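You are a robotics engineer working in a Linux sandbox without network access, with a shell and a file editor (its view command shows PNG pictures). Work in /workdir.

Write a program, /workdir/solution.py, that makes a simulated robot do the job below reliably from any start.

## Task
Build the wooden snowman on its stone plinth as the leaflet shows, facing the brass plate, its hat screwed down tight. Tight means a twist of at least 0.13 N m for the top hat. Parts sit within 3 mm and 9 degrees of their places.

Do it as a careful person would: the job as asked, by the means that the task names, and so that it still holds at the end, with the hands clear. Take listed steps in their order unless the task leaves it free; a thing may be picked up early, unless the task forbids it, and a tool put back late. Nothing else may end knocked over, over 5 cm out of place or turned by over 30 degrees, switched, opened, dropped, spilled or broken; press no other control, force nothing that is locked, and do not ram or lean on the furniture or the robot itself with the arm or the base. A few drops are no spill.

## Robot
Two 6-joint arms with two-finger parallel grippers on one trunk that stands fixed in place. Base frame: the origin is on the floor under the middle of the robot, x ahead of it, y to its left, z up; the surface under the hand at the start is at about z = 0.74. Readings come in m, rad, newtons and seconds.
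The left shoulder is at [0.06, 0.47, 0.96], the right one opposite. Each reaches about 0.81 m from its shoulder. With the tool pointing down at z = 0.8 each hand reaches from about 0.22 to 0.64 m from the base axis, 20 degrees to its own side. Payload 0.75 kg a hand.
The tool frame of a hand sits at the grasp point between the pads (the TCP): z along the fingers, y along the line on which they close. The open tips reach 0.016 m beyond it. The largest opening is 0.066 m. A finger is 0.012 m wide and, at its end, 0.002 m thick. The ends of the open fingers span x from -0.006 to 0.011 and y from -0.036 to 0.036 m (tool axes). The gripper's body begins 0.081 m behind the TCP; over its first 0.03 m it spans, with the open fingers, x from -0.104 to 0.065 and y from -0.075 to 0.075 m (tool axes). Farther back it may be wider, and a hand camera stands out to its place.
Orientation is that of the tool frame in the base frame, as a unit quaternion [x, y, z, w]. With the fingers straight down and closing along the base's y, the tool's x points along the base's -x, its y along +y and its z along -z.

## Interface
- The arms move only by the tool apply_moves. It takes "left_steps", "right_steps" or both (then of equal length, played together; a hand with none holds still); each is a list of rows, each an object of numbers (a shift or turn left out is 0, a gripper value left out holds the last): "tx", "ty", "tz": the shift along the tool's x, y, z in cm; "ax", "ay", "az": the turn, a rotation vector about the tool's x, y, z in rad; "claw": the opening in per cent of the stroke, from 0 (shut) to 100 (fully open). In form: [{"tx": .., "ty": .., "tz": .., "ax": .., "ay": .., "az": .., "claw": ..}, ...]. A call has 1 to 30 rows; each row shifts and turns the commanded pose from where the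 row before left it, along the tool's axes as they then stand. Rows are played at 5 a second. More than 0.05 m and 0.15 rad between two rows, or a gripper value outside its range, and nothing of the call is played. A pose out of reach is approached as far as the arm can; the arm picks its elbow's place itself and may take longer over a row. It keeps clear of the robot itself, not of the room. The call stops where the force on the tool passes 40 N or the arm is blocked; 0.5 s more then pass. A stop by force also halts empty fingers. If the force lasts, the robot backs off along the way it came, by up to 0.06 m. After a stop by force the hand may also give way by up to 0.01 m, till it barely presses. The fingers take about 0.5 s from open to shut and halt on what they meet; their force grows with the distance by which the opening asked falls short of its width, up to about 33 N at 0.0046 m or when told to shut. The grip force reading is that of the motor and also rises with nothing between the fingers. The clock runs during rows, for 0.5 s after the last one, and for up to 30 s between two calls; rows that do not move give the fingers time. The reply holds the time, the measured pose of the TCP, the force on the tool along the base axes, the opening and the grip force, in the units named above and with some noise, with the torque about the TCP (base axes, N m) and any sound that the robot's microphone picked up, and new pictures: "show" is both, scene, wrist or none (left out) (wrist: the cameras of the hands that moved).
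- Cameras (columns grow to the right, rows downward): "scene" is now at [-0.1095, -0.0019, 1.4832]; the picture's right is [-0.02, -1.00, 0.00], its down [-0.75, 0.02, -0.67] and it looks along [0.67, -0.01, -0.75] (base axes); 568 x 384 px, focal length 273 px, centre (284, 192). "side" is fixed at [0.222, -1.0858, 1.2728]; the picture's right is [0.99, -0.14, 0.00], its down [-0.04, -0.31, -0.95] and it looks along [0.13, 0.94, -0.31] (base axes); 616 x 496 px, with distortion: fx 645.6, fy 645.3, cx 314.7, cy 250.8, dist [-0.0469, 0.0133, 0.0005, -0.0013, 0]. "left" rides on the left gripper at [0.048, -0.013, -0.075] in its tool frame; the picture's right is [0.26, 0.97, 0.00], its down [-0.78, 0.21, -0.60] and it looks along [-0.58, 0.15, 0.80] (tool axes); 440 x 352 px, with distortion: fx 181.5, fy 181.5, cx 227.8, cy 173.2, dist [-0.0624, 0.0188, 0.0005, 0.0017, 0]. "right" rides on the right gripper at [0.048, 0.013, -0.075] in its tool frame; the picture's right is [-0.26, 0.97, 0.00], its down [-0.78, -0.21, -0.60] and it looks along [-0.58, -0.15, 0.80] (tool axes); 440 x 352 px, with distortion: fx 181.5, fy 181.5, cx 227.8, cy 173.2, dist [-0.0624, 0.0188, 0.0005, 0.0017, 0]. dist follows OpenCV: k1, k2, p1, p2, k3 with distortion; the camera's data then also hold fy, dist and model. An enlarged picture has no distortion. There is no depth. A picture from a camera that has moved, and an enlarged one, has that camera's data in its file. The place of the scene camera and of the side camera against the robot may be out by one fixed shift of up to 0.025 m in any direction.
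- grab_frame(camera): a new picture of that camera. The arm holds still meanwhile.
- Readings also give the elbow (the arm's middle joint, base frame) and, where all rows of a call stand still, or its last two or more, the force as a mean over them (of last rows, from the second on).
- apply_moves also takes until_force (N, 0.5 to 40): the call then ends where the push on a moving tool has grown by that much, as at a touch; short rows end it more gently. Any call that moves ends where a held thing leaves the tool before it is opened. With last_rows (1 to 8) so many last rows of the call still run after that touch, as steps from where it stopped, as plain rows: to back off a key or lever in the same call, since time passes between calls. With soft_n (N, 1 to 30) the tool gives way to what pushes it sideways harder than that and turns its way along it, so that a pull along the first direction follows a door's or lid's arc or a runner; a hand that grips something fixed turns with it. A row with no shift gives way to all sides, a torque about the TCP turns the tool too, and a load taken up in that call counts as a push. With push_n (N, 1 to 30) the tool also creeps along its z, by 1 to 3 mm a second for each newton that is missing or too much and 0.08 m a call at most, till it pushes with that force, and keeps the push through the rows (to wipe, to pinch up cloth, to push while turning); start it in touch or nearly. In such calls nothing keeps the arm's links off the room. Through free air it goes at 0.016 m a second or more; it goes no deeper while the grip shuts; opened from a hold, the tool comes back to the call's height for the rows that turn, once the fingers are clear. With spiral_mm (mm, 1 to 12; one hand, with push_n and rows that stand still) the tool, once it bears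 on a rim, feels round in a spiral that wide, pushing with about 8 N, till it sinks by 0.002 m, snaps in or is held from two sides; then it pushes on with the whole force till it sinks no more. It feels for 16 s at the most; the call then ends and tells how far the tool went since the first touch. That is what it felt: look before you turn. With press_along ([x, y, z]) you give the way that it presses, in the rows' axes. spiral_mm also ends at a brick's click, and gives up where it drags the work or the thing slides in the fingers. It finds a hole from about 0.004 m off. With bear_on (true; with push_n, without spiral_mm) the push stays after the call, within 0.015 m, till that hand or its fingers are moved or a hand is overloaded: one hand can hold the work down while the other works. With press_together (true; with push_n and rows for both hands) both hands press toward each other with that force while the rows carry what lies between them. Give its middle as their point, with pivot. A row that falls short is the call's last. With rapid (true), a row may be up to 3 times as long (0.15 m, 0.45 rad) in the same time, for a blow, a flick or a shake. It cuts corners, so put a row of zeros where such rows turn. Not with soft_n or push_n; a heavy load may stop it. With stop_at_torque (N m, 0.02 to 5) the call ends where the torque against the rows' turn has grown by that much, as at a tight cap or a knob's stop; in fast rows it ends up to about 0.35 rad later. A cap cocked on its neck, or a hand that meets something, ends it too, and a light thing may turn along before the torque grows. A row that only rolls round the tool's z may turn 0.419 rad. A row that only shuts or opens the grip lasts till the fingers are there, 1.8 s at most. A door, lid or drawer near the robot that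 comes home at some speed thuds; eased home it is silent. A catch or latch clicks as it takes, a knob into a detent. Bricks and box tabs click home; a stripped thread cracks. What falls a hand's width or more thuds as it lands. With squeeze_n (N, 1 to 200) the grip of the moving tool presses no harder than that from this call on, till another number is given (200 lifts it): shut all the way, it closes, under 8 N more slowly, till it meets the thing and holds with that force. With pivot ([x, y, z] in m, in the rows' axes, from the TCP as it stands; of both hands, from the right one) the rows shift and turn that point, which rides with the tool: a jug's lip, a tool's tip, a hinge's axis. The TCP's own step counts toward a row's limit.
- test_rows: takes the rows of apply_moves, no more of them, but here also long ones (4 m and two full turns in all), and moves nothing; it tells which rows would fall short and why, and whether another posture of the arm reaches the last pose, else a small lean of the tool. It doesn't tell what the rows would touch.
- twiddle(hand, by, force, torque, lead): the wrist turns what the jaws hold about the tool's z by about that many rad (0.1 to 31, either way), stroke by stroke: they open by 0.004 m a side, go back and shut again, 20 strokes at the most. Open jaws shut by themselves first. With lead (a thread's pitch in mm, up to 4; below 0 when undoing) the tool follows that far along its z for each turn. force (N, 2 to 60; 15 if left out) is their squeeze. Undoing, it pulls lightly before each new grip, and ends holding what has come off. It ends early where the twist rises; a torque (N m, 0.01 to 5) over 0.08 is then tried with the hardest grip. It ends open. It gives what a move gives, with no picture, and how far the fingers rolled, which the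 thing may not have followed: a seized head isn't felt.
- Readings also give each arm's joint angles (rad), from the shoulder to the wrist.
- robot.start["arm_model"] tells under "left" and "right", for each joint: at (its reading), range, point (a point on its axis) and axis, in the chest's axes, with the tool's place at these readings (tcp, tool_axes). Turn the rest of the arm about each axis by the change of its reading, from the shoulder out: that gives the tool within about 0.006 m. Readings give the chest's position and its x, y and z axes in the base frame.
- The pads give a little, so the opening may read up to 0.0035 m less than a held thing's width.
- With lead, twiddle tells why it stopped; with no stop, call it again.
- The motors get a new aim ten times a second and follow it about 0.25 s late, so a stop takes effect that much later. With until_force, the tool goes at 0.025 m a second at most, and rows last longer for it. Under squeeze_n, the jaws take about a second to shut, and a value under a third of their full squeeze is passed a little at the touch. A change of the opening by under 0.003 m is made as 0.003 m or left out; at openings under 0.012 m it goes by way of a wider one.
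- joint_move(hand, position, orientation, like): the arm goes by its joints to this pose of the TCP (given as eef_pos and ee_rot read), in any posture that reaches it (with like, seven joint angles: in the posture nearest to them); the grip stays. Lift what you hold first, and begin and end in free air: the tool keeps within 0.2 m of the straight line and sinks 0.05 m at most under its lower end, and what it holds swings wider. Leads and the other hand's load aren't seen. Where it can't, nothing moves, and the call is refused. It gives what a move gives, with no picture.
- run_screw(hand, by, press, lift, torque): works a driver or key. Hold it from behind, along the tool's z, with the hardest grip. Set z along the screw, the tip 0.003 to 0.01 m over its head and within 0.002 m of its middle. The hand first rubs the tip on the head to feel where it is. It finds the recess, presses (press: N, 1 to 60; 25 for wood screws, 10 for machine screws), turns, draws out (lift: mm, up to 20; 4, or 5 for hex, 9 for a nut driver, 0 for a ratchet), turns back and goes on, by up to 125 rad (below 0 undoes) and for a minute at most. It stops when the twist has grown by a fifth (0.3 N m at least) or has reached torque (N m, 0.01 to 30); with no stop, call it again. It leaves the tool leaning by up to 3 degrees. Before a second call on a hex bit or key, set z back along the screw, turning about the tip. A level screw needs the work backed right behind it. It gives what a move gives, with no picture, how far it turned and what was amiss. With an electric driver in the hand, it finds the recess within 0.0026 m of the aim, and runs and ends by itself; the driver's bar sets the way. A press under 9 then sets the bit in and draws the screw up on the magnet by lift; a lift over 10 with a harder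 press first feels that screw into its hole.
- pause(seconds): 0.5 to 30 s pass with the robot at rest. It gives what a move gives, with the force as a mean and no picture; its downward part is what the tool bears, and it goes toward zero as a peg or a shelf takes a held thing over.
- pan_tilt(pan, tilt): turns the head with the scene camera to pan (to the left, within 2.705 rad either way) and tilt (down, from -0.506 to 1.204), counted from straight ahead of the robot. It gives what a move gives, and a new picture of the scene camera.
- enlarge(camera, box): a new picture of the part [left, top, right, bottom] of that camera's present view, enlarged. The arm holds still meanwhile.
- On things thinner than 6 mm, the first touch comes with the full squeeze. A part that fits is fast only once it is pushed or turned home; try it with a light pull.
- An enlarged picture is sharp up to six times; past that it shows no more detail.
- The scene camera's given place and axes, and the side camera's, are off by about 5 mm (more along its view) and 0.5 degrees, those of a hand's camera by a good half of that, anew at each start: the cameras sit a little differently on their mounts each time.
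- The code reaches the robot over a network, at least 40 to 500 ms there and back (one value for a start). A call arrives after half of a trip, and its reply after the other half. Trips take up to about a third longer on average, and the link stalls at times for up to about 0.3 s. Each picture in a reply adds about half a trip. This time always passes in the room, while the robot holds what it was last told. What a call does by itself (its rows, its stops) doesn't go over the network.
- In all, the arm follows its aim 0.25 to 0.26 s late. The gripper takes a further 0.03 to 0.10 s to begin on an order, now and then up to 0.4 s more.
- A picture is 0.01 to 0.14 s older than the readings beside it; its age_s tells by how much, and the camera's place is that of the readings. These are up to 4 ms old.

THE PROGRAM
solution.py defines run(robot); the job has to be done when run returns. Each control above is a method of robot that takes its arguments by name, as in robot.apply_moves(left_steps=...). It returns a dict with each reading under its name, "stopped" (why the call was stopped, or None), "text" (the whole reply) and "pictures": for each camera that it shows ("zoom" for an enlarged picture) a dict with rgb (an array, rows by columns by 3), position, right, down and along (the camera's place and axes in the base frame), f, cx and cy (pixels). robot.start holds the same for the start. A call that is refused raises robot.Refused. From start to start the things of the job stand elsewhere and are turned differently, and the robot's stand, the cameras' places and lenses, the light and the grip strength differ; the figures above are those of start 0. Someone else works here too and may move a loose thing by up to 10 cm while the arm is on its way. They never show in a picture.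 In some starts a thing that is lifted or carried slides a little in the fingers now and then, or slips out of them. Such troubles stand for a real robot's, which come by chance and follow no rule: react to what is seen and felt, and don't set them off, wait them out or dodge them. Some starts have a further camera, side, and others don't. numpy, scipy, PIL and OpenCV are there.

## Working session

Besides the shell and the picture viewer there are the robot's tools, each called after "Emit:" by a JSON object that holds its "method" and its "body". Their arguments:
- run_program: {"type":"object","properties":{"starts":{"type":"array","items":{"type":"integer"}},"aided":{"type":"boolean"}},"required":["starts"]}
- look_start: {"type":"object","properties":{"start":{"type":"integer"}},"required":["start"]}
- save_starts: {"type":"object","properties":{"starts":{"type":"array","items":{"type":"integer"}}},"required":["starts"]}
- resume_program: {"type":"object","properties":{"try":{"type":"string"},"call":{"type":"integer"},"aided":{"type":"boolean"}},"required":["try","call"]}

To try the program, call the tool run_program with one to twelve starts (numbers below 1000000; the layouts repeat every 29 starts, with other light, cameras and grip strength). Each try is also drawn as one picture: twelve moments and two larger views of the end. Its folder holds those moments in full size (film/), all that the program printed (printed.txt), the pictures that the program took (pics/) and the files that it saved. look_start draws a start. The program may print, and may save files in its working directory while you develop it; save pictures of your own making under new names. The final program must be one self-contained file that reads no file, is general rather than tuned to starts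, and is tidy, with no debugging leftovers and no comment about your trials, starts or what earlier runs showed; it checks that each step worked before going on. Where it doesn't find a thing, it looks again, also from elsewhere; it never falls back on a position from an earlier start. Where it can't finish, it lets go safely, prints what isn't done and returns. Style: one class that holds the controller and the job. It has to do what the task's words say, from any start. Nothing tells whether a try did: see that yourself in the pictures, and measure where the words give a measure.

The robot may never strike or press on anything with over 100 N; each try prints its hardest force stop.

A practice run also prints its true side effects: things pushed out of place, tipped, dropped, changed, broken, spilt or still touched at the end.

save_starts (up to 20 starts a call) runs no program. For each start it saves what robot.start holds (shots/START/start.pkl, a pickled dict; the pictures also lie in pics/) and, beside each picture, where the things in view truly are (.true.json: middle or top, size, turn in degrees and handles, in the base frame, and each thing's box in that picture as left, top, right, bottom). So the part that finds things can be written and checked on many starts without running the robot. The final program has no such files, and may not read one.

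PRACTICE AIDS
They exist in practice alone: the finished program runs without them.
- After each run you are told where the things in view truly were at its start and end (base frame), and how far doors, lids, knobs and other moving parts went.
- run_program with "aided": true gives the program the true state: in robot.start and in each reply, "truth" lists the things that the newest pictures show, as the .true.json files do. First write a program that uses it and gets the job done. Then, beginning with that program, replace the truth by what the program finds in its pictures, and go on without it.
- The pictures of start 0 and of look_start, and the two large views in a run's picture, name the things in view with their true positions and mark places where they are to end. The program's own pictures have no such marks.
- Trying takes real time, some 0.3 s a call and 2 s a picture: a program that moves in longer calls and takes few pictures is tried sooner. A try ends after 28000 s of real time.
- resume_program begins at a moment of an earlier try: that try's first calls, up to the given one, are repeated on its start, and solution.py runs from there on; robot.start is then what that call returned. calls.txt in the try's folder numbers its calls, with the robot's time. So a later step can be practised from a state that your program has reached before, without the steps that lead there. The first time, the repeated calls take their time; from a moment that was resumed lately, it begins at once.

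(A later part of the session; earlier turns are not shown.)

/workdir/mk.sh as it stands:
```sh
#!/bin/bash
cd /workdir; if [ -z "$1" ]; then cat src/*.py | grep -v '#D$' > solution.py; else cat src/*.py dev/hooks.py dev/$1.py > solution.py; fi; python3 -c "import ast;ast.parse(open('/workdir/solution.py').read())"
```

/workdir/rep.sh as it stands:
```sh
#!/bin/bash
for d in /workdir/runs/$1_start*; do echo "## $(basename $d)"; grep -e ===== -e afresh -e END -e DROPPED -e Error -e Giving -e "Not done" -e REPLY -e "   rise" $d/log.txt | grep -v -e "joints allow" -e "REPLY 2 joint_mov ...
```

```bash
cd /workdir; cat src/h_tsurvey.py; sed -n 1,168p src/c_parts.py | grep -n "^def part" -A60 | head -120
```

```text
    # ------------------------------------------------------------ finding things

    def panorama(self):
        """A sharp picture of the table from the head, pieced together from enlarged ones at one brightness."""
        raw = self.note(self.robot.pan_tilt(pan=0, tilt=.95))['pictures']['scene']
        whole, zoom = picture(raw), 4
        corners = pixels(whole, carry(inverse(whole.told), cuboid((.15, .8), (-.56, .56), (TABLE, TABLE + .19))))
        low, high = np.maximum(corners.min(0), 0).astype(int), np.minimum(corners.max(0), whole.size).astype(int)
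        step = whole.size // zoom
        canvas = np.zeros((*(zoom * (high - low))[::-1], 3), np.float32)
        starts = [np.linspace(first, last - size, int(np.ceil((last - first) / size))).astype(int).tolist()
                  for first, last, size in zip(low, high, step)]
        for left, top in itertools.product(*starts):
            box = [left, top, left + int(step[0]), top + int(step[1])]
            tile = np.float32(self.robot.enlarge(camera='scene', box=box)['pictures']['zoom']['rgb'])
            small = cv2.resize(tile, tuple(step.tolist()), interpolation=cv2.INTER_AREA)
            gain = np.median((raw['rgb'][top:box[3], left:box[2]] + 1.0) / (small + 1), axis=(0, 1))
            (x, y), (width, height) = zoom * ((left, top) - low), zoom * step
            canvas[y:y + height, x:x + width] = cv2.resize(tile, (width, height)) * gain
        return lens_picture(canvas, whole.focal * zoom, (whole.centre + .5 - low) * zoom - .5, whole.told)

    def seek(self, pic, camera, thing, middle, reach):
        """Searches a picture around a point for a lost thing: first upright on the table, and then fallen."""
        big = thing.name not in PARTS
        pitch = (6 if big else 3) * MM
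        spots = np.stack(np.meshgrid(*[np.arange(mid - size, mid + size, pitch) for mid, size in zip(middle, reach)], 0), -1).reshape(-1, 3)
        turns = range(-135, -44, 3) if thing.kind == 'leaflet' else range(0, 360, 6) if big else (0, 30, 60)
        rests = [standing(thing.kind, 0, 0, turn * DEG) for turn in turns if thing.kind in STANDS]
        if rests:
            self.identify(pic, camera, thing, rests, spots, self.solids()[len(TRUNK):])
        if thing.lost and thing.dropped:
            rests += [pose(Z * turn * DEG) @ lying(thing, *way) for way in LIES.get(thing.kind, ()) for turn in range(0, 360, 8)]
            taken = []
            for other in self.known():
                solids = solids_at(other.shape, world(other))
                if other.kind in ('plinth', 'block'):
                    slab = solids.pop(0)
                    spots[gaps(spots + Z * (TABLE + 10 * MM), [slab]) < 0, 2] = slab.facets[..., 2].max() - TABLE
                taken += solids
            self.identify(pic, camera, thing, rests, spots, taken)

    def identify(self, pic, camera, thing, rests, spots, taken):
        """Takes a lost thing for found where its outline, with all that rides on it, lies on a picture's edges."""
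        riders = [other for other in self.things.values() if any(item is thing for item in lineage(other))]
        probe = body(np.eye(4), shape=shape(*[placed(other.shape, inverse(world(thing)) @ world(other)) for other in riders]))
        big, sight = thing.name not in PARTS, Record(pic=pic, camera=camera, body=probe, screens=self.known())
        scale = pic.focal / np.linalg.norm(world(camera)[:3, 3] - spots.mean(0) - Z * TABLE)
        coarse = blanked(shrunk(pic, max(1, (4.8 if big else 2.4) * MM * scale)), world(camera), taken)
        spots = spots[gaps(spots + Z * (TABLE + 10 * MM), taken) > 10 * MM]
        before, results = (camera.frame, camera.spread * (camera is self.head)), []
        for probe.frame in scan(coarse, camera, probe, np.array(rests), spots, 12):
            upright, camera.frame = probe.frame[2, 2] > .9, before[0]
            level = pose(probe.frame[:3, :3].T, thing.skin.mean(0) * (not upright))
            sway = ON_TABLE if upright else about(level, ON_TABLE + doubt(2, .5)) + doubt(15 * Z * (thing.kind == 'arm'))
            bodies = [loosen(probe, doubt(2 * Z * big, (4, 4, 0)) if upright else sway / 2), loosen(camera, before[1])]
            search([sight], [probe])
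            refine([sight], bodies)
            if upright and not big:
                turn_to_fit(sight, 2 * np.pi / PARTS[thing.name].turns)
            results.append((sight.support * (sight.count > 15), probe.frame, sway, camera.frame, camera.spread))
            if results[-1][0] > .9:
                break
        print('seek', thing.name, [round(float(r[0]), 2) for r in results])  #D
        support, frame, sway, *fitted = max(results, key=lambda result: result[0], default=(0, None, None))
        found = support > (.65 if big else .74)
        camera.frame, camera.spread = fitted if found else before
        if found:
            thing.frame, thing.parent, thing.lost, thing.stirred = frame, None, False, True
            self.attach(thing, None, sway)
            thing.spread = thing.spread + doubt(4 * Z * (not big))

    def bare_table(self, pic):
        """The spots around which the head camera sees nothing but table."""
        spots = np.stack(np.meshgrid(np.arange(.26, .56, .02), np.arange(-.34, .35, .02), TABLE), -1).reshape(-1, 3)
        around = np.vstack([spokes(24) * radius for radius in (.01, .025, .04, .055)])
        places = pixels(pic, carry(inverse(world(self.head)), spots[:, None] + around))
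        columns, rows = np.moveaxis(np.clip(np.rint(places), 0, pic.size - 1).astype(int), -1, 0)
        colours = np.log(pic.colours[rows, columns] + 10)
        even = np.ptp(colours, axis=1).max(1) < .25
        plain = np.abs(colours.mean(1) - np.median(colours[even], axis=(0, 1))).max(1) < .2 if even.any() else even
        vacated = [(*thing.frame[:2, 3], TABLE) for thing in self.known() if thing.name in PARTS and thing.parent is None]
        return np.vstack([spots[even & plain], *vacated])

    def survey(self):
        """Parks the arms, checks in the head camera's view what stands on the table, and seeks what is lost."""
        for arm in self.arms:
            self.park(arm)
        pic = self.panorama()
        if self.head is None:
            self.head = body(pic.told, about(pose(pic.told[:3, :3].T), doubt((.4, .4, 0), (0, 0, 14))))
        else:
            loosen(self.head, doubt(.1, 2))
            standing_things = [thing for thing in self.known() if thing.parent is None]
            for name in self.match(pic, self.head, self.head, standing_things):
                self.lose(self.things[name])
        for thing in list(self.things.values()) * 2:
            thing.amiss = False
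            if thing.lost:
                self.seek(pic, self.head, thing, *((.72, 0), (.16, .35)) if thing.kind == 'leaflet' else ((.46, .06), (.27, .46)))
        self.bare = np.vstack([self.bare, self.bare_table(pic)])

    def seek_by_hand(self, thing):
        """Seeks a lost thing with a hand's camera: around its last place, and then all over the table."""
        last = [thing.frame[:2, 3]] if thing.frame[:2, 3].any() else []
        for middle in last + [(x, y) for y in (.05, .32, -.22) for x in (.54, .33)]:
            try:
                arm = self.vantage(np.r_[middle, TABLE], Z, .34)
            except Trouble:
                continue
            self.look(arm)
            self.seek(self.snap(arm), arm.camera, thing, middle, (.14, .16))
            if not thing.lost:
                return
        raise Trouble(f'the {thing.name} is nowhere to be seen')

86:def part(kind, holds, seat, entry, turns=1, home=None, peg=0, host='plinth', drops=(0,)):
87-    """A part's grips, its seat on the plinth and how far it runs in there, how many turns about its axis
88-    look alike, a trimming's home on the block, its peg's length, and from how high it may be let go."""
89-    return Record(kind=kind, grips=holds, seat=seat, entry=entry * MM, turns=turns, home=home, peg=peg * MM,
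90-                  host=host, drops=np.multiply(drops, MM), snug=peg > 0 or kind == 'hat')
91-
92-
93-def hole(mouth, depth, host='block'):
94-    return Record(mouth=mouth, depth=depth * MM, host=host)
95-
96-
97-def arm_part(side):
98-    seat = at(POST + 103.5 * Z + 11.5 * bearing(90 * side, ARM_RISE), side * (90 - ARM_RISE) * Y)
99-    return part('arm', grips(52, 14, range(-10, 71, 10), best=25) + grips(52, 14, (50, 70, 90), 12, 60, 4),
100-                seat, 13, 1, hole(at((35 * side, -25, 24)), 12), 37, 'buttoned ball')
101-
102-
103-PARTS = {
104-    'large ball': part('large', grips(0, 58, range(0, 56, 5), best=30), at(POST + 56 * Z), 158.5, 4,
105-                       drops=range(0, 60, 8)),
106-    'buttoned ball': part('buttoned', grips(0, 49, range(-30, 51, 10)) + grips(2, 49, (45, 54), 10, cost=2), at(POST + 103.5 * Z), 106.5),
107-    'scarf': part('scarf', grips(0, 37.8, range(-20, 41, 10), 13, best=5) + grips(1.5, 37.8, (44, 48), 13, 5, 2), at(POST + 129.5 * Z), 63.5, 4),
108-    'head': part('head', grips(0, 42, range(-30, 51, 10)) + grips(2, 42, (44, 48, 52), 11, cost=2), at(POST + 152 * Z), 54.5),
109-    'nose': part('nose', grips(20, 12.4, range(-10, 101, 10), 9, best=30) + grips(20, 12.4, (60, 80), 12, 60, 4),
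110-                 at(POST + 152 * Z + 10.8 * bearing(0, NOSE_RISE), (90 - NOSE_RISE) * X), 10, ROUND,
111-                 hole(at((-35, -92.3, 47.8), 90 * X), 9), 10, 'head'),
112-    'left arm': arm_part(1),
113-    'right arm': arm_part(-1),
114-    'earmuffs': part('earmuffs', grips(-17, 57, range(-20, 61, 10), 9, spins=(6, 18))
115-                     + grips(-1, 20, range(-10, 61, 10), 11, 30, 1, (0, 12), -18)
116-                     + grips(-17, 22, range(20, 81, 10), 10, 40, 1.5, (0, 12), -25.5),
117-                     at(POST + 170 * Z), 18.5, 2, hole(at((0, 26, 61)), 5)),
118-    'hat': part('hat', grips(20, 30.5, range(-30, 41, 5), 6, best=0, aside=-1) + grips(27, 31.5, (44, 48, 52, 56, 70, 85), 11, 0, 1),
119-                at(POST + 174 * Z), 14.5, ROUND, drops=(4.5,)),
120-    'tree': part('tree', grips(77.5, 23.2, range(-10, 81, 10), best=35) + grips(54, 32.4, range(-10, 81, 10), best=35),
121-                 at(SOCKET - 15 * Z), 15, ROUND, hole(at((35, 80, 24)), 15), 15, drops=(2,)),
122-    'broom': part('broom', grips(50, 5.8, range(40, 101, 10), 9, best=55) + grips(50, 5.8, (60, 80), 12, 60, 4)
123-                  + grips(90.8, 13, (20, 30, 40), best=35, cost=2) + grips(90.8, 13, range(50, 101, 10), best=50, cost=7)
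124-                  + grips(90.8, 13, range(-90, -49, 10), best=-70, cost=7),
125-                  at(SOCKET * (-1, 1, 1) - 18 * Z), 18, ROUND, hole(at((-35, 80, 24)), 18), 84, drops=(2,)),
126-}
127-UPRIGHT_HOLES = [PARTS[name].home for name in ('left arm', 'right arm', 'tree', 'broom')] + [
128-    hole(at(SOCKET * (side, 1, 1)), 18, 'plinth') for side in (1, -1)]
129-STANDS = {'plinth': 2, 'block': 0, 'leaflet': 0, 'large': 26, 'buttoned': 21.5, 'head': 18, 'scarf': 4.5, 'hat': 0}
130-LIES = {'nose': [(92.4, 0)], 'arm': [(85, 0), (85, 180)], 'broom': [(86.2, 0)], 'tree': [(100.9, 0)],
131-        'hat': [(108.3, 0)], 'earmuffs': [(93, 90), (93, -90)]}
132-
133-
134-def standing(kind, x, y, turn=0.0):
135-    """The pose of a thing that stands upright on the table."""
136-    return pose(Z * turn, (x, y, TABLE + STANDS[kind] * MM))
137-
138-
139-def lying(thing, tilt, roll):
140-    """The pose of a part that lies on the table with its middle over the origin, tilted and rolled by some degrees."""
141-    frame = pose(Y * tilt * DEG) @ pose(Z * roll * DEG)
142-    points = carry(frame, thing.skin)
143-    return shift((*-points.mean(0)[:2], TABLE - points[:, 2].min())) @ frame
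144-
145-
146-# ---------------------------------------------------------------- the hand
```

```bash
cd /workdir; ./mk.sh full
```

```text
(no output)
```

Emit:
{"method": "run_program", "body": {"starts": [66,59,60,62,63,65,67,69,70,71,72,73]}}

```text
start 66: the program ran to its end; ended at 1543 s after 935 calls; force stops 0; side effects: none; picture: runs/049_start66/film.png
truly, at the start (base frame, m): stone plinth middle [0.38, 0.004, 0.834], turned -95.0 degrees; large snowball middle [0.53, 0.086, 0.766], turned 96.0 degrees; buttoned snowball middle [0.281, 0.258, 0.762], turned -157.0 degrees; snowman head middle [0.432, 0.275, 0.758], turned -5.0 degrees; scarf ring middle [0.363, 0.206, 0.744], turned -68.0 degrees; earmuff band middle [0.437, -0.24, 0.783], turned -106.0 degrees; carrot nose middle [0.321, -0.17, 0.788], turned -106.0 degrees; mitten arm middle [0.397, -0.192, 0.784], turned -106.0 degrees; mitten arm middle [0.378, -0.259, 0.784], turned -106.0 degrees; toy broom middle [0.496, -0.221, 0.806], turned -106.0 degrees; tall fir tree middle [0.479, -0.288, 0.798], turned -106.0 degrees; top hat middle [0.511, 0.186, 0.756], turned 107.0 degrees; trimmings block middle [0.412, -0.233, 0.771], turned -106.0 degrees; leaflet middle [0.697, -0.02, 0.873], turned -86.0 degrees; big white pom-pom middle [0.53, -0.557, 0.778], turned -90.0 degrees
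truly, at the end (base frame, m): stone plinth middle [0.38, 0.004, 0.834], turned -95.0 degrees; large snowball middle [0.394, 0.002, 0.798], turned 84.0 degrees; buttoned snowball middle [0.394, 0.002, 0.845], turned -93.0 degrees; snowman head middle [0.394, 0.002, 0.894], turned -96.0 degrees; scarf ring middle [0.394, 0.002, 0.871], turned 175.0 degrees; earmuff band middle [0.394, 0.002, 0.9], turned -96.0 degrees; carrot nose middle [0.363, 0.006, 0.899], turned 91.0 degrees; mitten arm middle [0.397, 0.041, 0.866], turned -91.0 degrees; mitten arm middle [0.391, -0.036, 0.866], turned -103.0 degrees; toy broom middle [0.353, 0.075, 0.814], turned -71.0 degrees; tall fir tree middle [0.34, -0.061, 0.806], turned -35.0 degrees; top hat middle [0.394, 0.003, 0.932], turned 111.0 degrees; big white pom-pom middle [0.53, -0.557, 0.778], turned -90.0 degrees; big green pom-pom middle [0.53, -0.623, 0.778], turned -90.0 degrees; big red pom-pom middle [0.595, -0.557, 0.778], turned -90.0 degrees

start 59: the program ran to its end; ended at 1827 s after 836 calls; force stops 0; side effects: none; picture: runs/049_start59/film.png
truly, at the start (base frame, m): stone plinth middle [0.416, -0.114, 0.834], turned -176.0 degrees; large snowball middle [0.333, 0.01, 0.766], turned 178.0 degrees; buttoned snowball middle [0.365, 0.085, 0.762], turned -81.0 degrees; snowman head middle [0.329, 0.209, 0.758], turned 9.0 degrees; scarf ring middle [0.399, 0.188, 0.744], turned 123.0 degrees; earmuff band middle [0.446, -0.31, 0.783], turned -81.0 degrees; carrot nose middle [0.312, -0.297, 0.788], turned -81.0 degrees; mitten arm middle [0.39, -0.284, 0.784], turned -81.0 degrees; mitten arm middle [0.401, -0.353, 0.784], turned -81.0 degrees; toy broom middle [0.492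, -0.268, 0.806], turned -81.0 degrees; tall fir tree middle [0.505, -0.336, 0.798], turned -81.0 degrees; top hat middle [0.496, 0.06, 0.756], turned 51.0 degrees; trimmings block middle [0.42, -0.314, 0.771], turned -81.0 degrees; big white pom-pom middle [0.53, -0.657, 0.778], turned -90.0 degrees; leaflet middle [0.683, -0.089, 0.873], turned -94.0 degrees; big red pom-pom middle [0.595, -0.657, 0.778], turned -90.0 degrees
truly, at the end (base frame, m): stone plinth middle [0.455, -0.152, 0.834], turned -174.0 degrees; large snowball middle [0.457, -0.165, 0.798], turned -84.0 degrees; buttoned snowball middle [0.456, -0.166, 0.845], turned -174.0 degrees; snowman head middle [0.456, -0.166, 0.894], turned -174.0 degrees; scarf ring middle [0.456, -0.166, 0.871], turned -174.0 degrees; earmuff band middle [0.457, -0.166, 0.9], turned 5.0 degrees; carrot nose middle [0.453, -0.135, 0.899], turned -172.0 degrees; mitten arm middle [0.495, -0.163, 0.866], turned -175.0 degrees; mitten arm middle [0.418, -0.169, 0.866], turned -173.0 degrees; toy broom middle [0.519, -0.112, 0.814], turned -101.0 degrees; tall fir tree middle [0.384, -0.126, 0.806], turned -68.0 degrees; top hat middle [0.456, -0.166, 0.932], turned -58.0 degrees; trimmings block middle [0.422, -0.313, 0.771], turned -81.0 degrees; big white pom-pom middle [0.53, -0.657, 0.778], turned -90.0 degrees

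start 60: the program ran to its end; ended at 1364 s after 824 calls; force stops 0; side effects: none; picture: runs/049_start60/film.png
truly, at the start (base frame, m): stone plinth middle [0.405, 0.121, 0.834], turned -94.0 degrees; large snowball middle [0.275, 0.191, 0.766], turned -101.0 degrees; buttoned snowball middle [0.369, 0.37, 0.762], turned 13.0 degrees; snowman head middle [0.474, 0.281, 0.758], turned 48.0 degrees; scarf ring middle [0.373, 0.294, 0.744], turned -160.0 degrees; earmuff band middle [0.362, -0.138, 0.783], turned -95.0 degrees; carrot nose middle [0.235, -0.092, 0.788], turned -95.0 degrees; mitten arm middle [0.314, -0.098, 0.784], turned -95.0 degrees; mitten arm middle [0.308, -0.168, 0.784], turned -95.0 degrees; toy broom middle [0.416, -0.108, 0.806], turned -95.0 degrees; tall fir tree middle [0.413, -0.177, 0.798], turned -95.0 degrees; top hat middle [0.54, 0.183, 0.756], turned -75.0 degrees; trimmings block middle [0.336, -0.135, 0.771], turned -95.0 degrees; leaflet middle [0.707, 0.136, 0.873], turned -92.0 degrees
truly, at the end (base frame, m): stone plinth middle [0.405, 0.121, 0.834], turned -94.0 degrees; large snowball middle [0.419, 0.12, 0.798], turned -93.0 degrees; buttoned snowball middle [0.419, 0.12, 0.845], turned -95.0 degrees; snowman head middle [0.419, 0.12, 0.894], turned -95.0 degrees; scarf ring middle [0.419, 0.12, 0.871], turned -5.0 degrees; earmuff band middle [0.419, 0.12, 0.9], turned -95.0 degrees; carrot nose middle [0.388, 0.123, 0.899], turned -101.0 degrees; mitten arm middle [0.422, 0.159, 0.866], turned -87.0 degrees; mitten arm middle [0.417, 0.082, 0.866], turned -95.0 degrees; toy broom middle [0.376, 0.192, 0.814], turned -165.0 degrees; tall fir tree middle [0.367, 0.056, 0.806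], turned -18.0 degrees; top hat middle [0.419, 0.121, 0.932], turned -121.0 degrees; big white pom-pom middle [0.53, -0.457, 0.778], turned -90.0 degrees; big green pom-pom middle [0.53, -0.523, 0.778], turned -90.0 degrees; big red pom-pom middle [0.595, -0.457, 0.778], turned -90.0 degrees; big white pom-pom middle [0.595, -0.523, 0.778], turned -90.0 degrees

start 62: the program ran to its end; ended at 1449 s after 787 calls; force stops 0; side effects: none; picture: runs/049_start62/film.png
truly, at the start (base frame, m): stone plinth middle [0.393, -0.097, 0.834], turned -92.0 degrees; large snowball middle [0.269, 0.088, 0.766], turned -85.0 degrees; buttoned snowball middle [0.524, 0.168, 0.762], turned 121.0 degrees; snowman head middle [0.419, 0.177, 0.758], turned -11.0 degrees; scarf ring middle [0.538, -0.035, 0.744], turned -170.0 degrees; earmuff band middle [0.403, -0.289, 0.783], turned -86.0 degrees; carrot nose middle [0.271, -0.262, 0.788], turned -86.0 degrees; mitten arm middle [0.35, -0.257, 0.784], turned -86.0 degrees; mitten arm middle [0.354, -0.327, 0.784], turned -86.0 degrees; toy broom middle [0.453, -0.252, 0.806], turned -86.0 degrees; tall fir tree middle [0.459, -0.321, 0.798], turned -86.0 degrees; top hat middle [0.347, 0.089, 0.756], turned -84.0 degrees; trimmings block middle [0.377, -0.291, 0.771], turned -86.0 degrees; leaflet middle [0.725, -0.125, 0.873], turned -102.0 degrees; big white pom-pom middle [0.53, -0.657, 0.778], turned -90.0 degrees; big red pom-pom middle [0.595, -0.657, 0.778], turned -90.0 degrees
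truly, at the end (base frame, m): stone plinth middle [0.393, -0.097, 0.834], turned -92.0 degrees; large snowball middle [0.407, -0.098, 0.798], turned 177.0 degrees; buttoned snowball middle [0.407, -0.098, 0.845], turned -91.0 degrees; snowman head middle [0.407, -0.098, 0.894], turned -92.0 degrees; scarf ring middle [0.407, -0.098, 0.871], turned 89.0 degrees; earmuff band middle [0.406, -0.098, 0.9], turned -93.0 degrees; carrot nose middle [0.375, -0.097, 0.899], turned -94.0 degrees; mitten arm middle [0.407, -0.059, 0.866], turned -83.0 degrees; mitten arm middle [0.405, -0.136, 0.866], turned -89.0 degrees; toy broom middle [0.36, -0.027, 0.814], turned 118.0 degrees; tall fir tree middle [0.356, -0.164, 0.806], turned -18.0 degrees; top hat middle [0.407, -0.098, 0.932], turned 163.0 degrees; trimmings block middle [0.375, -0.292, 0.771], turned -87.0 degrees; big white pom-pom middle [0.53, -0.657, 0.778], turned -90.0 degrees

start 63: the program ran to its end; ended at 1605 s after 766 calls; force stops 0; side effects: none; picture: runs/049_start63/film.png
truly, at the start (base frame, m): stone plinth middle [0.387, 0.125, 0.834], turned -82.0 degrees; large snowball middle [0.417, 0.283, 0.766], turned 93.0 degrees; buttoned snowball middle [0.265, 0.359, 0.762], turned -91.0 degrees; snowman head middle [0.532, 0.084, 0.758], turned 82.0 degrees; scarf ring middle [0.278, 0.287, 0.744], turned 105.0 degrees; earmuff band middle [0.363, -0.113, 0.783], turned -86.0 degrees; carrot nose middle [0.23, -0.088, 0.788], turned -86.0 degrees; mitten arm middle [0.309, -0.082, 0.784], turned -86.0 degrees; mitten arm middle [0.314, -0.152, 0.784], turned -86.0 degrees; toy broom middle [0.412, -0.075, 0.806], turned -86.0 degrees; tall fir tree middle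 [0.419, -0.144, 0.798], turned -86.0 degrees; top hat middle [0.58, 0.381, 0.756], turned -91.0 degrees; trimmings block middle [0.337, -0.115, 0.771], turned -86.0 degrees
truly, at the end (base frame, m): stone plinth middle [0.388, 0.125, 0.834], turned -82.0 degrees; large snowball middle [0.402, 0.126, 0.798], turned 98.0 degrees; buttoned snowball middle [0.401, 0.127, 0.845], turned -80.0 degrees; snowman head middle [0.401, 0.127, 0.894], turned -81.0 degrees; scarf ring middle [0.401, 0.127, 0.871], turned -81.0 degrees; earmuff band middle [0.402, 0.127, 0.9], turned -85.0 degrees; carrot nose middle [0.37, 0.122, 0.899], turned -84.0 degrees; mitten arm middle [0.396, 0.165, 0.866], turned -85.0 degrees; mitten arm middle [0.407, 0.089, 0.866], turned -75.0 degrees; toy broom middle [0.344, 0.185, 0.814], turned -156.0 degrees; tall fir tree middle [0.363, 0.053, 0.806], turned 53.0 degrees; top hat middle [0.401, 0.127, 0.932], turned -142.0 degrees; big white pom-pom middle [0.53, -0.457, 0.778], turned -90.0 degrees; big green pom-pom middle [0.53, -0.523, 0.778], turned -90.0 degrees; big red pom-pom middle [0.595, -0.457, 0.778], turned -90.0 degrees; big white pom-pom middle [0.595, -0.523, 0.778], turned -90.0 degrees

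start 65: the program ran to its end; ended at 1775 s after 854 calls; force stops 0; side effects: none; picture: runs/049_start65/film.png
truly, at the start (base frame, m): stone plinth middle [0.423, 0.073, 0.834], turned -85.0 degrees; large snowball middle [0.334, 0.248, 0.766], turned 17.0 degrees; buttoned snowball middle [0.506, 0.253, 0.762], turned 26.0 degrees; snowman head middle [0.562, 0.14, 0.758], turned 57.0 degrees; scarf ring middle [0.515, 0.345, 0.744], turned -85.0 degrees; earmuff band middle [0.464, -0.185, 0.783], turned -75.0 degrees; carrot nose middle [0.329, -0.185, 0.788], turned -75.0 degrees; mitten arm middle [0.406, -0.164, 0.784], turned -75.0 degrees; mitten arm middle [0.424, -0.232, 0.784], turned -75.0 degrees; toy broom middle [0.506, -0.139, 0.806], turned -75.0 degrees; tall fir tree middle [0.526, -0.205, 0.798], turned -75.0 degrees; top hat middle [0.578, 0.02, 0.756], turned 125.0 degrees; trimmings block middle [0.439, -0.192, 0.771], turned -75.0 degrees; leaflet middle [0.758, 0.104, 0.873], turned -89.0 degrees
truly, at the end (base frame, m): stone plinth middle [0.423, 0.073, 0.834], turned -85.0 degrees; large snowball middle [0.437, 0.074, 0.798], turned 5.0 degrees; buttoned snowball middle [0.437, 0.075, 0.845], turned -85.0 degrees; snowman head middle [0.437, 0.074, 0.894], turned -85.0 degrees; scarf ring middle [0.437, 0.075, 0.871], turned -175.0 degrees; earmuff band middle [0.436, 0.074, 0.9], turned -86.0 degrees; carrot nose middle [0.406, 0.071, 0.899], turned -91.0 degrees; mitten arm middle [0.433, 0.113, 0.866], turned -81.0 degrees; mitten arm middle [0.441, 0.037, 0.866], turned -82.0 degrees; toy broom middle [0.384, 0.137, 0.814], turned 2.0 degrees; tall fir tree middle [0.395, 0.002, 0.806],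 turned -40.0 degrees; top hat middle [0.437, 0.075, 0.932], turned 65.0 degrees; big white pom-pom middle [0.58, -0.507, 0.778], turned -90.0 degrees; big green pom-pom middle [0.58, -0.573, 0.778], turned -90.0 degrees

start 67: the program ran to its end; ended at 1297 s after 794 calls; force stops 0; side effects: none; picture: runs/049_start67/film.png
truly, at the start (base frame, m): stone plinth middle [0.363, 0.113, 0.834], turned -76.0 degrees; large snowball middle [0.415, 0.4, 0.766], turned -172.0 degrees; buttoned snowball middle [0.282, 0.383, 0.762], turned -9.0 degrees; snowman head middle [0.516, 0.189, 0.758], turned -17.0 degrees; scarf ring middle [0.415, 0.276, 0.744], turned 92.0 degrees; earmuff band middle [0.389, -0.107, 0.783], turned -70.0 degrees; carrot nose middle [0.255, -0.118, 0.788], turned -70.0 degrees; mitten arm middle [0.329, -0.091, 0.784], turned -70.0 degrees; mitten arm middle [0.353, -0.157, 0.784], turned -70.0 degrees; toy broom middle [0.426, -0.057, 0.806], turned -70.0 degrees; tall fir tree middle [0.452, -0.121, 0.798], turned -70.0 degrees; top hat middle [0.622, 0.255, 0.756], turned 131.0 degrees; trimmings block middle [0.365, -0.115, 0.771], turned -70.0 degrees; leaflet middle [0.692, -0.017, 0.873], turned -83.0 degrees
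truly, at the end (base frame, m): stone plinth middle [0.363, 0.113, 0.834], turned -76.0 degrees; large snowball middle [0.377, 0.116, 0.798], turned 14.0 degrees; buttoned snowball middle [0.377, 0.116, 0.845], turned -76.0 degrees; snowman head middle [0.377, 0.116, 0.894], turned -77.0 degrees; scarf ring middle [0.377, 0.116, 0.871], turned -77.0 degrees; earmuff band middle [0.377, 0.116, 0.9], turned -78.0 degrees; carrot nose middle [0.346, 0.109, 0.899], turned -95.0 degrees; mitten arm middle [0.367, 0.153, 0.866], turned -75.0 degrees; mitten arm middle [0.387, 0.078, 0.866], turned -66.0 degrees; toy broom middle [0.314, 0.169, 0.814], turned -152.0 degrees; tall fir tree middle [0.347, 0.038, 0.806], turned 59.0 degrees; top hat middle [0.377, 0.116, 0.932], turned 20.0 degrees; big white pom-pom middle [0.53, -0.457, 0.778], turned -90.0 degrees; big green pom-pom middle [0.53, -0.523, 0.778], turned -90.0 degrees; big red pom-pom middle [0.595, -0.457, 0.778], turned -90.0 degrees; big white pom-pom middle [0.595, -0.523, 0.778], turned -90.0 degrees

start 69: the program ran to its end; ended at 1584 s after 1442 calls; force stops 0; side effects: none; picture: runs/049_start69/film.png
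truly, at the start (base frame, m): stone plinth middle [0.429, 0.042, 0.834], turned -96.0 degrees; large snowball middle [0.445, 0.217, 0.766], turned 98.0 degrees; buttoned snowball middle [0.353, 0.224, 0.762], turned 76.0 degrees; snowman head middle [0.586, 0.227, 0.758], turned -113.0 degrees; scarf ring middle [0.464, 0.317, 0.744], turned -92.0 degrees; earmuff band middle [0.447, -0.157, 0.783], turned -81.0 degrees; carrot nose middle [0.312, -0.144, 0.788], turned -81.0 degrees; mitten arm middle [0.391, -0.131, 0.784], turned -81.0 degrees; mitten arm middle [0.402, -0.2, 0.784], turned -81.0 degrees; toy broom middle [0.492, -0.115, 0.806], turned -81.0 degrees; tall fir tree middle [0.506, -0.183, 0.798], turned -81.0 degrees; top hat middle [0.553, -0.013, 0.756], turned -111.0 degrees; trimmings block middle [0.421, -0.162, 0.771], turned -81.0 degrees; leaflet middle [0.76, 0.029, 0.873], turned -84.0 degrees
truly, at the end (base frame, m): stone plinth middle [0.368, 0.053, 0.834], turned -101.0 degrees; large snowball middle [0.381, 0.05, 0.798], turned 79.0 degrees; buttoned snowball middle [0.381, 0.05, 0.845], turned -102.0 degrees; snowman head middle [0.381, 0.05, 0.894], turned -101.0 degrees; scarf ring middle [0.381, 0.05, 0.871], turned -12.0 degrees; earmuff band middle [0.446, -0.158, 0.783], turned -81.0 degrees; carrot nose middle [0.35, 0.056, 0.899], turned -99.0 degrees; mitten arm middle [0.404, -0.316, 0.746], turned -117.0 degrees; mitten arm middle [0.374, 0.012, 0.866], turned -78.0 degrees; toy broom middle [0.49, -0.115, 0.806], turned -81.0 degrees; tall fir tree middle [0.505, -0.184, 0.798], turned -81.0 degrees; top hat middle [0.553, -0.013, 0.756], turned -111.0 degrees; big white pom-pom middle [0.58, -0.507, 0.778],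 turned -90.0 degrees; big green pom-pom middle [0.58, -0.573, 0.778], turned -90.0 degrees

start 70: the program ran to its end; ended at 1429 s after 907 calls; force stops 0; side effects: none; picture: runs/049_start70/film.png
truly, at the start (base frame, m): stone plinth middle [0.371, 0.11, 0.834], turned -5.0 degrees; large snowball middle [0.327, 0.265, 0.766], turned -44.0 degrees; buttoned snowball middle [0.427, 0.328, 0.762], turned 64.0 degrees; snowman head middle [0.548, 0.11, 0.758], turned -66.0 degrees; scarf ring middle [0.512, 0.33, 0.744], turned -143.0 degrees; earmuff band middle [0.376, -0.07, 0.783], turned -88.0 degrees; carrot nose middle [0.244, -0.04, 0.788], turned -88.0 degrees; mitten arm middle [0.324, -0.037, 0.784], turned -88.0 degrees; mitten arm middle [0.327, -0.107, 0.784], turned -88.0 degrees; toy broom middle [0.426, -0.033, 0.806], turned -88.0 degrees; tall fir tree middle [0.431, -0.102, 0.798], turned -88.0 degrees; top hat middle [0.535, 0.237, 0.756], turned 113.0 degrees; trimmings block middle [0.35, -0.071, 0.771], turned -88.0 degrees
truly, at the end (base frame, m): stone plinth middle [0.371, 0.111, 0.834], turned -4.0 degrees; large snowball middle [0.373, 0.125, 0.798], turned 86.0 degrees; buttoned snowball middle [0.372, 0.124, 0.845], turned -6.0 degrees; snowman head middle [0.372, 0.124, 0.894], turned -7.0 degrees; scarf ring middle [0.372, 0.124, 0.871], turned -96.0 degrees; earmuff band middle [0.372, 0.124, 0.9], turned 175.0 degrees; carrot nose middle [0.368, 0.093, 0.899], turned -7.0 degrees; mitten arm middle [0.334, 0.127, 0.866], turned 1.0 degrees; mitten arm middle [0.41, 0.121, 0.866], turned -2.0 degrees; toy broom middle [0.299, 0.082, 0.814], turned -107.0 degrees; tall fir tree middle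 [0.437, 0.071, 0.806], turned -19.0 degrees; top hat middle [0.372, 0.125, 0.932], turned 81.0 degrees; big white pom-pom middle [0.53, -0.457, 0.778], turned -90.0 degrees; big green pom-pom middle [0.53, -0.523, 0.778], turned -90.0 degrees; big red pom-pom middle [0.595, -0.457, 0.778], turned -90.0 degrees; big white pom-pom middle [0.595, -0.523, 0.778], turned -90.0 degrees

start 71: the program ran to its end; ended at 1733 s after 1066 calls; force stops 0; side effects: none; picture: runs/049_start71/film.png
truly, at the start (base frame, m): stone plinth middle [0.366, -0.08, 0.834], turned 179.0 degrees; large snowball middle [0.318, 0.103, 0.766], turned 33.0 degrees; buttoned snowball middle [0.431, 0.08, 0.762], turned -127.0 degrees; snowman head middle [0.368, 0.198, 0.758], turned -70.0 degrees; scarf ring middle [0.524, 0.134, 0.744], turned -11.0 degrees; earmuff band middle [0.447, -0.309, 0.783], turned -76.0 degrees; carrot nose middle [0.312, -0.306, 0.788], turned -76.0 degrees; mitten arm middle [0.389, -0.287, 0.784], turned -76.0 degrees; mitten arm middle [0.406, -0.355, 0.784], turned -76.0 degrees; toy broom middle [0.49, -0.264, 0.806], turned -76.0 degrees; tall fir tree middle [0.508, -0.331, 0.798], turned -76.0 degrees; top hat middle [0.522, -0.015, 0.756], turned -54.0 degrees; trimmings block middle [0.422, -0.315, 0.771], turned -76.0 degrees; leaflet middle [0.676, -0.057, 0.873], turned -89.0 degrees; big white pom-pom middle [0.53, -0.657, 0.778], turned -90.0 degrees; big red pom-pom middle [0.595, -0.657, 0.778], turned -90.0 degrees
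truly, at the end (base frame, m): stone plinth middle [0.366, -0.08, 0.834], turned 179.0 degrees; large snowball middle [0.366, -0.094, 0.798], turned 89.0 degrees; buttoned snowball middle [0.366, -0.094, 0.845], turned 180.0 degrees; snowman head middle [0.366, -0.094, 0.894], turned 179.0 degrees; scarf ring middle [0.366, -0.094, 0.871], turned -91.0 degrees; earmuff band middle [0.366, -0.094, 0.9], turned 179.0 degrees; carrot nose middle [0.367, -0.062, 0.899], turned 179.0 degrees; mitten arm middle [0.405, -0.095, 0.866], turned -177.0 degrees; mitten arm middle [0.328, -0.094, 0.866], turned 176.0 degrees; toy broom middle [0.435, -0.049, 0.814], turned 84.0 degrees; tall fir tree middle [0.299, -0.045, 0.806], turned 1.0 degrees; top hat middle [0.366, -0.094, 0.932], turned -86.0 degrees; trimmings block middle [0.421, -0.314, 0.771], turned -78.0 degrees; big white pom-pom middle [0.53, -0.657, 0.778], turned -90.0 degrees

start 72: the program ran to its end; ended at 1619 s after 935 calls; force stops 0; side effects: none; picture: runs/049_start72/film.png
truly, at the start (base frame, m): stone plinth middle [0.397, 0.069, 0.834], turned -177.0 degrees; large snowball middle [0.378, 0.252, 0.766], turned 24.0 degrees; buttoned snowball middle [0.425, 0.37, 0.762], turned 93.0 degrees; snowman head middle [0.564, 0.226, 0.758], turned 110.0 degrees; scarf ring middle [0.463, 0.297, 0.744], turned 58.0 degrees; earmuff band middle [0.354, -0.104, 0.783], turned -95.0 degrees; carrot nose middle [0.227, -0.058, 0.788], turned -95.0 degrees; mitten arm middle [0.306, -0.065, 0.784], turned -95.0 degrees; mitten arm middle [0.3, -0.135, 0.784], turned -95.0 degrees; toy broom middle [0.409, -0.075, 0.806], turned -95.0 degrees; tall fir tree middle [0.405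, -0.144, 0.798], turned -95.0 degrees; top hat middle [0.545, 0.315, 0.756], turned 83.0 degrees; trimmings block middle [0.328, -0.102, 0.771], turned -95.0 degrees; leaflet middle [0.709, 0.18, 0.873], turned -90.0 degrees
truly, at the end (base frame, m): stone plinth middle [0.398, 0.069, 0.834], turned -177.0 degrees; large snowball middle [0.399, 0.055, 0.798], turned -177.0 degrees; buttoned snowball middle [0.398, 0.055, 0.845], turned -176.0 degrees; snowman head middle [0.398, 0.055, 0.894], turned -177.0 degrees; scarf ring middle [0.398, 0.055, 0.871], turned -176.0 degrees; earmuff band middle [0.399, 0.055, 0.9], turned 2.0 degrees; carrot nose middle [0.396, 0.086, 0.899], turned -179.0 degrees; mitten arm middle [0.437, 0.057, 0.866], turned -173.0 degrees; mitten arm middle [0.36, 0.053, 0.866], turned -179.0 degrees; toy broom middle [0.464, 0.109, 0.814], turned 179.0 degrees; tall fir tree middle [0.328, 0.099, 0.806], turned -57.0 degrees; top hat middle [0.398, 0.055, 0.932], turned 87.0 degrees; big white pom-pom middle [0.53, -0.457, 0.778], turned -90.0 degrees; big green pom-pom middle [0.53, -0.523, 0.778], turned -90.0 degrees; big red pom-pom middle [0.595, -0.457, 0.778], turned -90.0 degrees; big white pom-pom middle [0.595, -0.523, 0.778], turned -90.0 degrees

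start 73: the program ran to its end; ended at 2096 s after 1155 calls; force stops 0; side effects: none; picture: runs/049_start73/film.png
truly, at the start (base frame, m): stone plinth middle [0.436, 0.05, 0.834], turned -108.0 degrees; large snowball middle [0.35, 0.256, 0.766], turned -53.0 degrees; buttoned snowball middle [0.582, 0.275, 0.762], turned 159.0 degrees; snowman head middle [0.594, 0.178, 0.758], turned 135.0 degrees; scarf ring middle [0.439, 0.239, 0.744], turned 151.0 degrees; earmuff band middle [0.417, -0.153, 0.783], turned -86.0 degrees; carrot nose middle [0.284, -0.128, 0.788], turned -86.0 degrees; mitten arm middle [0.363, -0.122, 0.784], turned -86.0 degrees; mitten arm middle [0.368, -0.192, 0.784], turned -86.0 degrees; toy broom middle [0.466, -0.115, 0.806], turned -86.0 degrees; tall fir tree middle [0.473, -0.184, 0.798], turned -86.0 degrees; top hat middle [0.563, -0.13, 0.756], turned -5.0 degrees; trimmings block middle [0.391, -0.155, 0.771], turned -86.0 degrees
truly, at the end (base frame, m): stone plinth middle [0.436, 0.051, 0.834], turned -107.0 degrees; large snowball middle [0.45, 0.047, 0.798], turned 162.0 degrees; buttoned snowball middle [0.449, 0.046, 0.845], turned -108.0 degrees; snowman head middle [0.449, 0.046, 0.894], turned -108.0 degrees; scarf ring middle [0.449, 0.046, 0.871], turned -108.0 degrees; earmuff band middle [0.449, 0.046, 0.9], turned -109.0 degrees; carrot nose middle [0.42, 0.056, 0.899], turned -126.0 degrees; mitten arm middle [0.46, 0.083, 0.866], turned -102.0 degrees; mitten arm middle [0.438, 0.01, 0.866], turned -112.0 degrees; toy broom middle [0.426, 0.125, 0.814], turned -74.0 degrees; tall fir tree middle [0.384, -0.004, 0.806], turned -32.0 degrees; top hat middle [0.45, 0.046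, 0.932], turned -95.0 degrees; big white pom-pom middle [0.58, -0.507, 0.778], turned -90.0 degrees; big green pom-pom middle [0.58, -0.573, 0.778], turned -90.0 degrees
```

```bash
cd /workdir; ./rep.sh 049 | grep -v "MEND" | cut -c1-170
```

```text
## 049_start59
large@33 
   !! the plinth is not where it was.
buttoned@97 scarf@139 head@213 nose@281 left@327 right@378 earmuffs@467 hat@500 
      rise 0.11277399276534442
      rise 0.3068283568077239
broom@626 
tree@744 
   END 1910.8398914337158 836 [] True
   pokes missed: 1
## 049_start60
large@27 buttoned@73 scarf@115 
   !! the plinth is not where it was.
head@178 nose@211 
left@312 right@360 earmuffs@421 hat@459 
      rise 0.25779626856353577
broom@566 
tree@658 
   END 1669.1896023750305 824 [] True
   pokes missed: 6
## 049_start62
large@27 
buttoned@80 scarf@153 head@197 
nose@252 left@295 right@346 earmuffs@406 hat@445 
      rise 0.3483714082341001
broom@553 tree@601 
   END 1681.5031797885895 787 [] True
   pokes missed: 2
## 049_start63
large@33 buttoned@79 scarf@119 head@159 nose@199 left@242 right@293 earmuffs@358 hat@401 
      rise 0.12757302015025804
      rise 0.38932872456063167
broom@524 
tree@614 
   END 1716.8899655342102 766 [] True
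   pokes missed: 2
## 049_start65
large@33 buttoned@79 scarf@121 
head@174 nose@219 left@268 right@318 
earmuffs@479 hat@517 
      rise 0.4538508071952483
broom@676 tree@733 
   END 1784.929851770401 854 [] True
   pokes missed: 2
## 049_start66
large@27 buttoned@67 scarf@114 head@157 
nose@218 left@269 right@324 earmuffs@450 
hat@518 
      rise 0.24743887786124405
broom@739 
tree@807 
   END 1832.3933107852936 935 [] True
   pokes missed: 5
## 049_start67
large@29 buttoned@69 scarf@108 head@150 nose@198 
   !! the nose is not where it was.
   !! the nose is not where it was.
left@331 right@383 earmuffs@442 hat@478 
   !! the hat is not where it was.
      rise 0.29323515158528735
broom@593 tree@651 
   END 1567.7881183624268 794 [] True
   pokes missed: 0
## 049_start69
   !! the plinth is not where it was.
large@54 buttoned@100 scarf@145 head@184 nose@219 
left@366 right@412 
   !! the right arm does not go in.
   !! the right arm does not go in.
   !! the right arm does not go in.
   !! the right arm does not go in.
   !! the right arm is not where it was.
   !! the right arm is not where it was.
   !! the right arm is not where it was.
   !! the right arm is not where it was.
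   Giving up: the right arm is not where it was.
   Not done: the right arm is not at its place; the earmuffs is not at its place; the hat is not at its place; the tree is not at its place; the broom is
   END 2100.707501888275 1442 ['right arm', 'earmuffs', 'hat', 'tree', 'broom'] False
   pokes missed: 70
## 049_start70
large@33 
   !! the large ball is not where it was.
buttoned@104 scarf@142 head@180 nose@215 left@258 right@310 earmuffs@406 hat@447 
   !! the plinth is not where it was.
      rise 0.10042499288289347
      rise 0.30368336345484737
tree@588 
broom@773 
   END 1770.4458105564117 907 [] True
   pokes missed: 8
## 049_start71
large@27 buttoned@72 
scarf@121 
head@171 nose@204 left@254 
right@333 
   !! the buttoned ball is not where it was.
earmuffs@415 hat@450 
      rise 0.4385782665007518
broom@562 
   !! the left arm was stopped: stopped in row 5 (left hand): the held thing left the tool; the commanded pose is now the measured one.
   !! the broom is not where it was.
   !! the broom is not where it was.
   !! the broom is not where it was.
   !! the broom is not where it was.
tree@907 
   END 2075.314779520035 1066 [] True
   pokes missed: 3
## 049_start72
large@29 
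   !! the large ball is not where it was.
buttoned@97 scarf@133 head@168 nose@212 left@255 right@314 
   !! the plinth is not where it was.
earmuffs@437 
   !! the plinth is not where it was.
hat@503 
      rise 0.21412708090280833
tree@621 broom@678 
   END 1899.6655225753784 935 [] True
   pokes missed: 1
## 049_start73
large@27 
   !! the large ball does not go in.
   !! the large ball does not go in.
buttoned@279 scarf@321 head@360 
nose@412 left@457 
right@523 
earmuffs@602 
hat@655 
      rise 0.4056736333251923
broom@897 
   !! the left arm was stopped: stopped in row 5 (left hand): the held thing left the tool; the commanded pose is now the measured one.
tree@1041 
   END 2133.54988861084 1155 [] True
   pokes missed: 13
```

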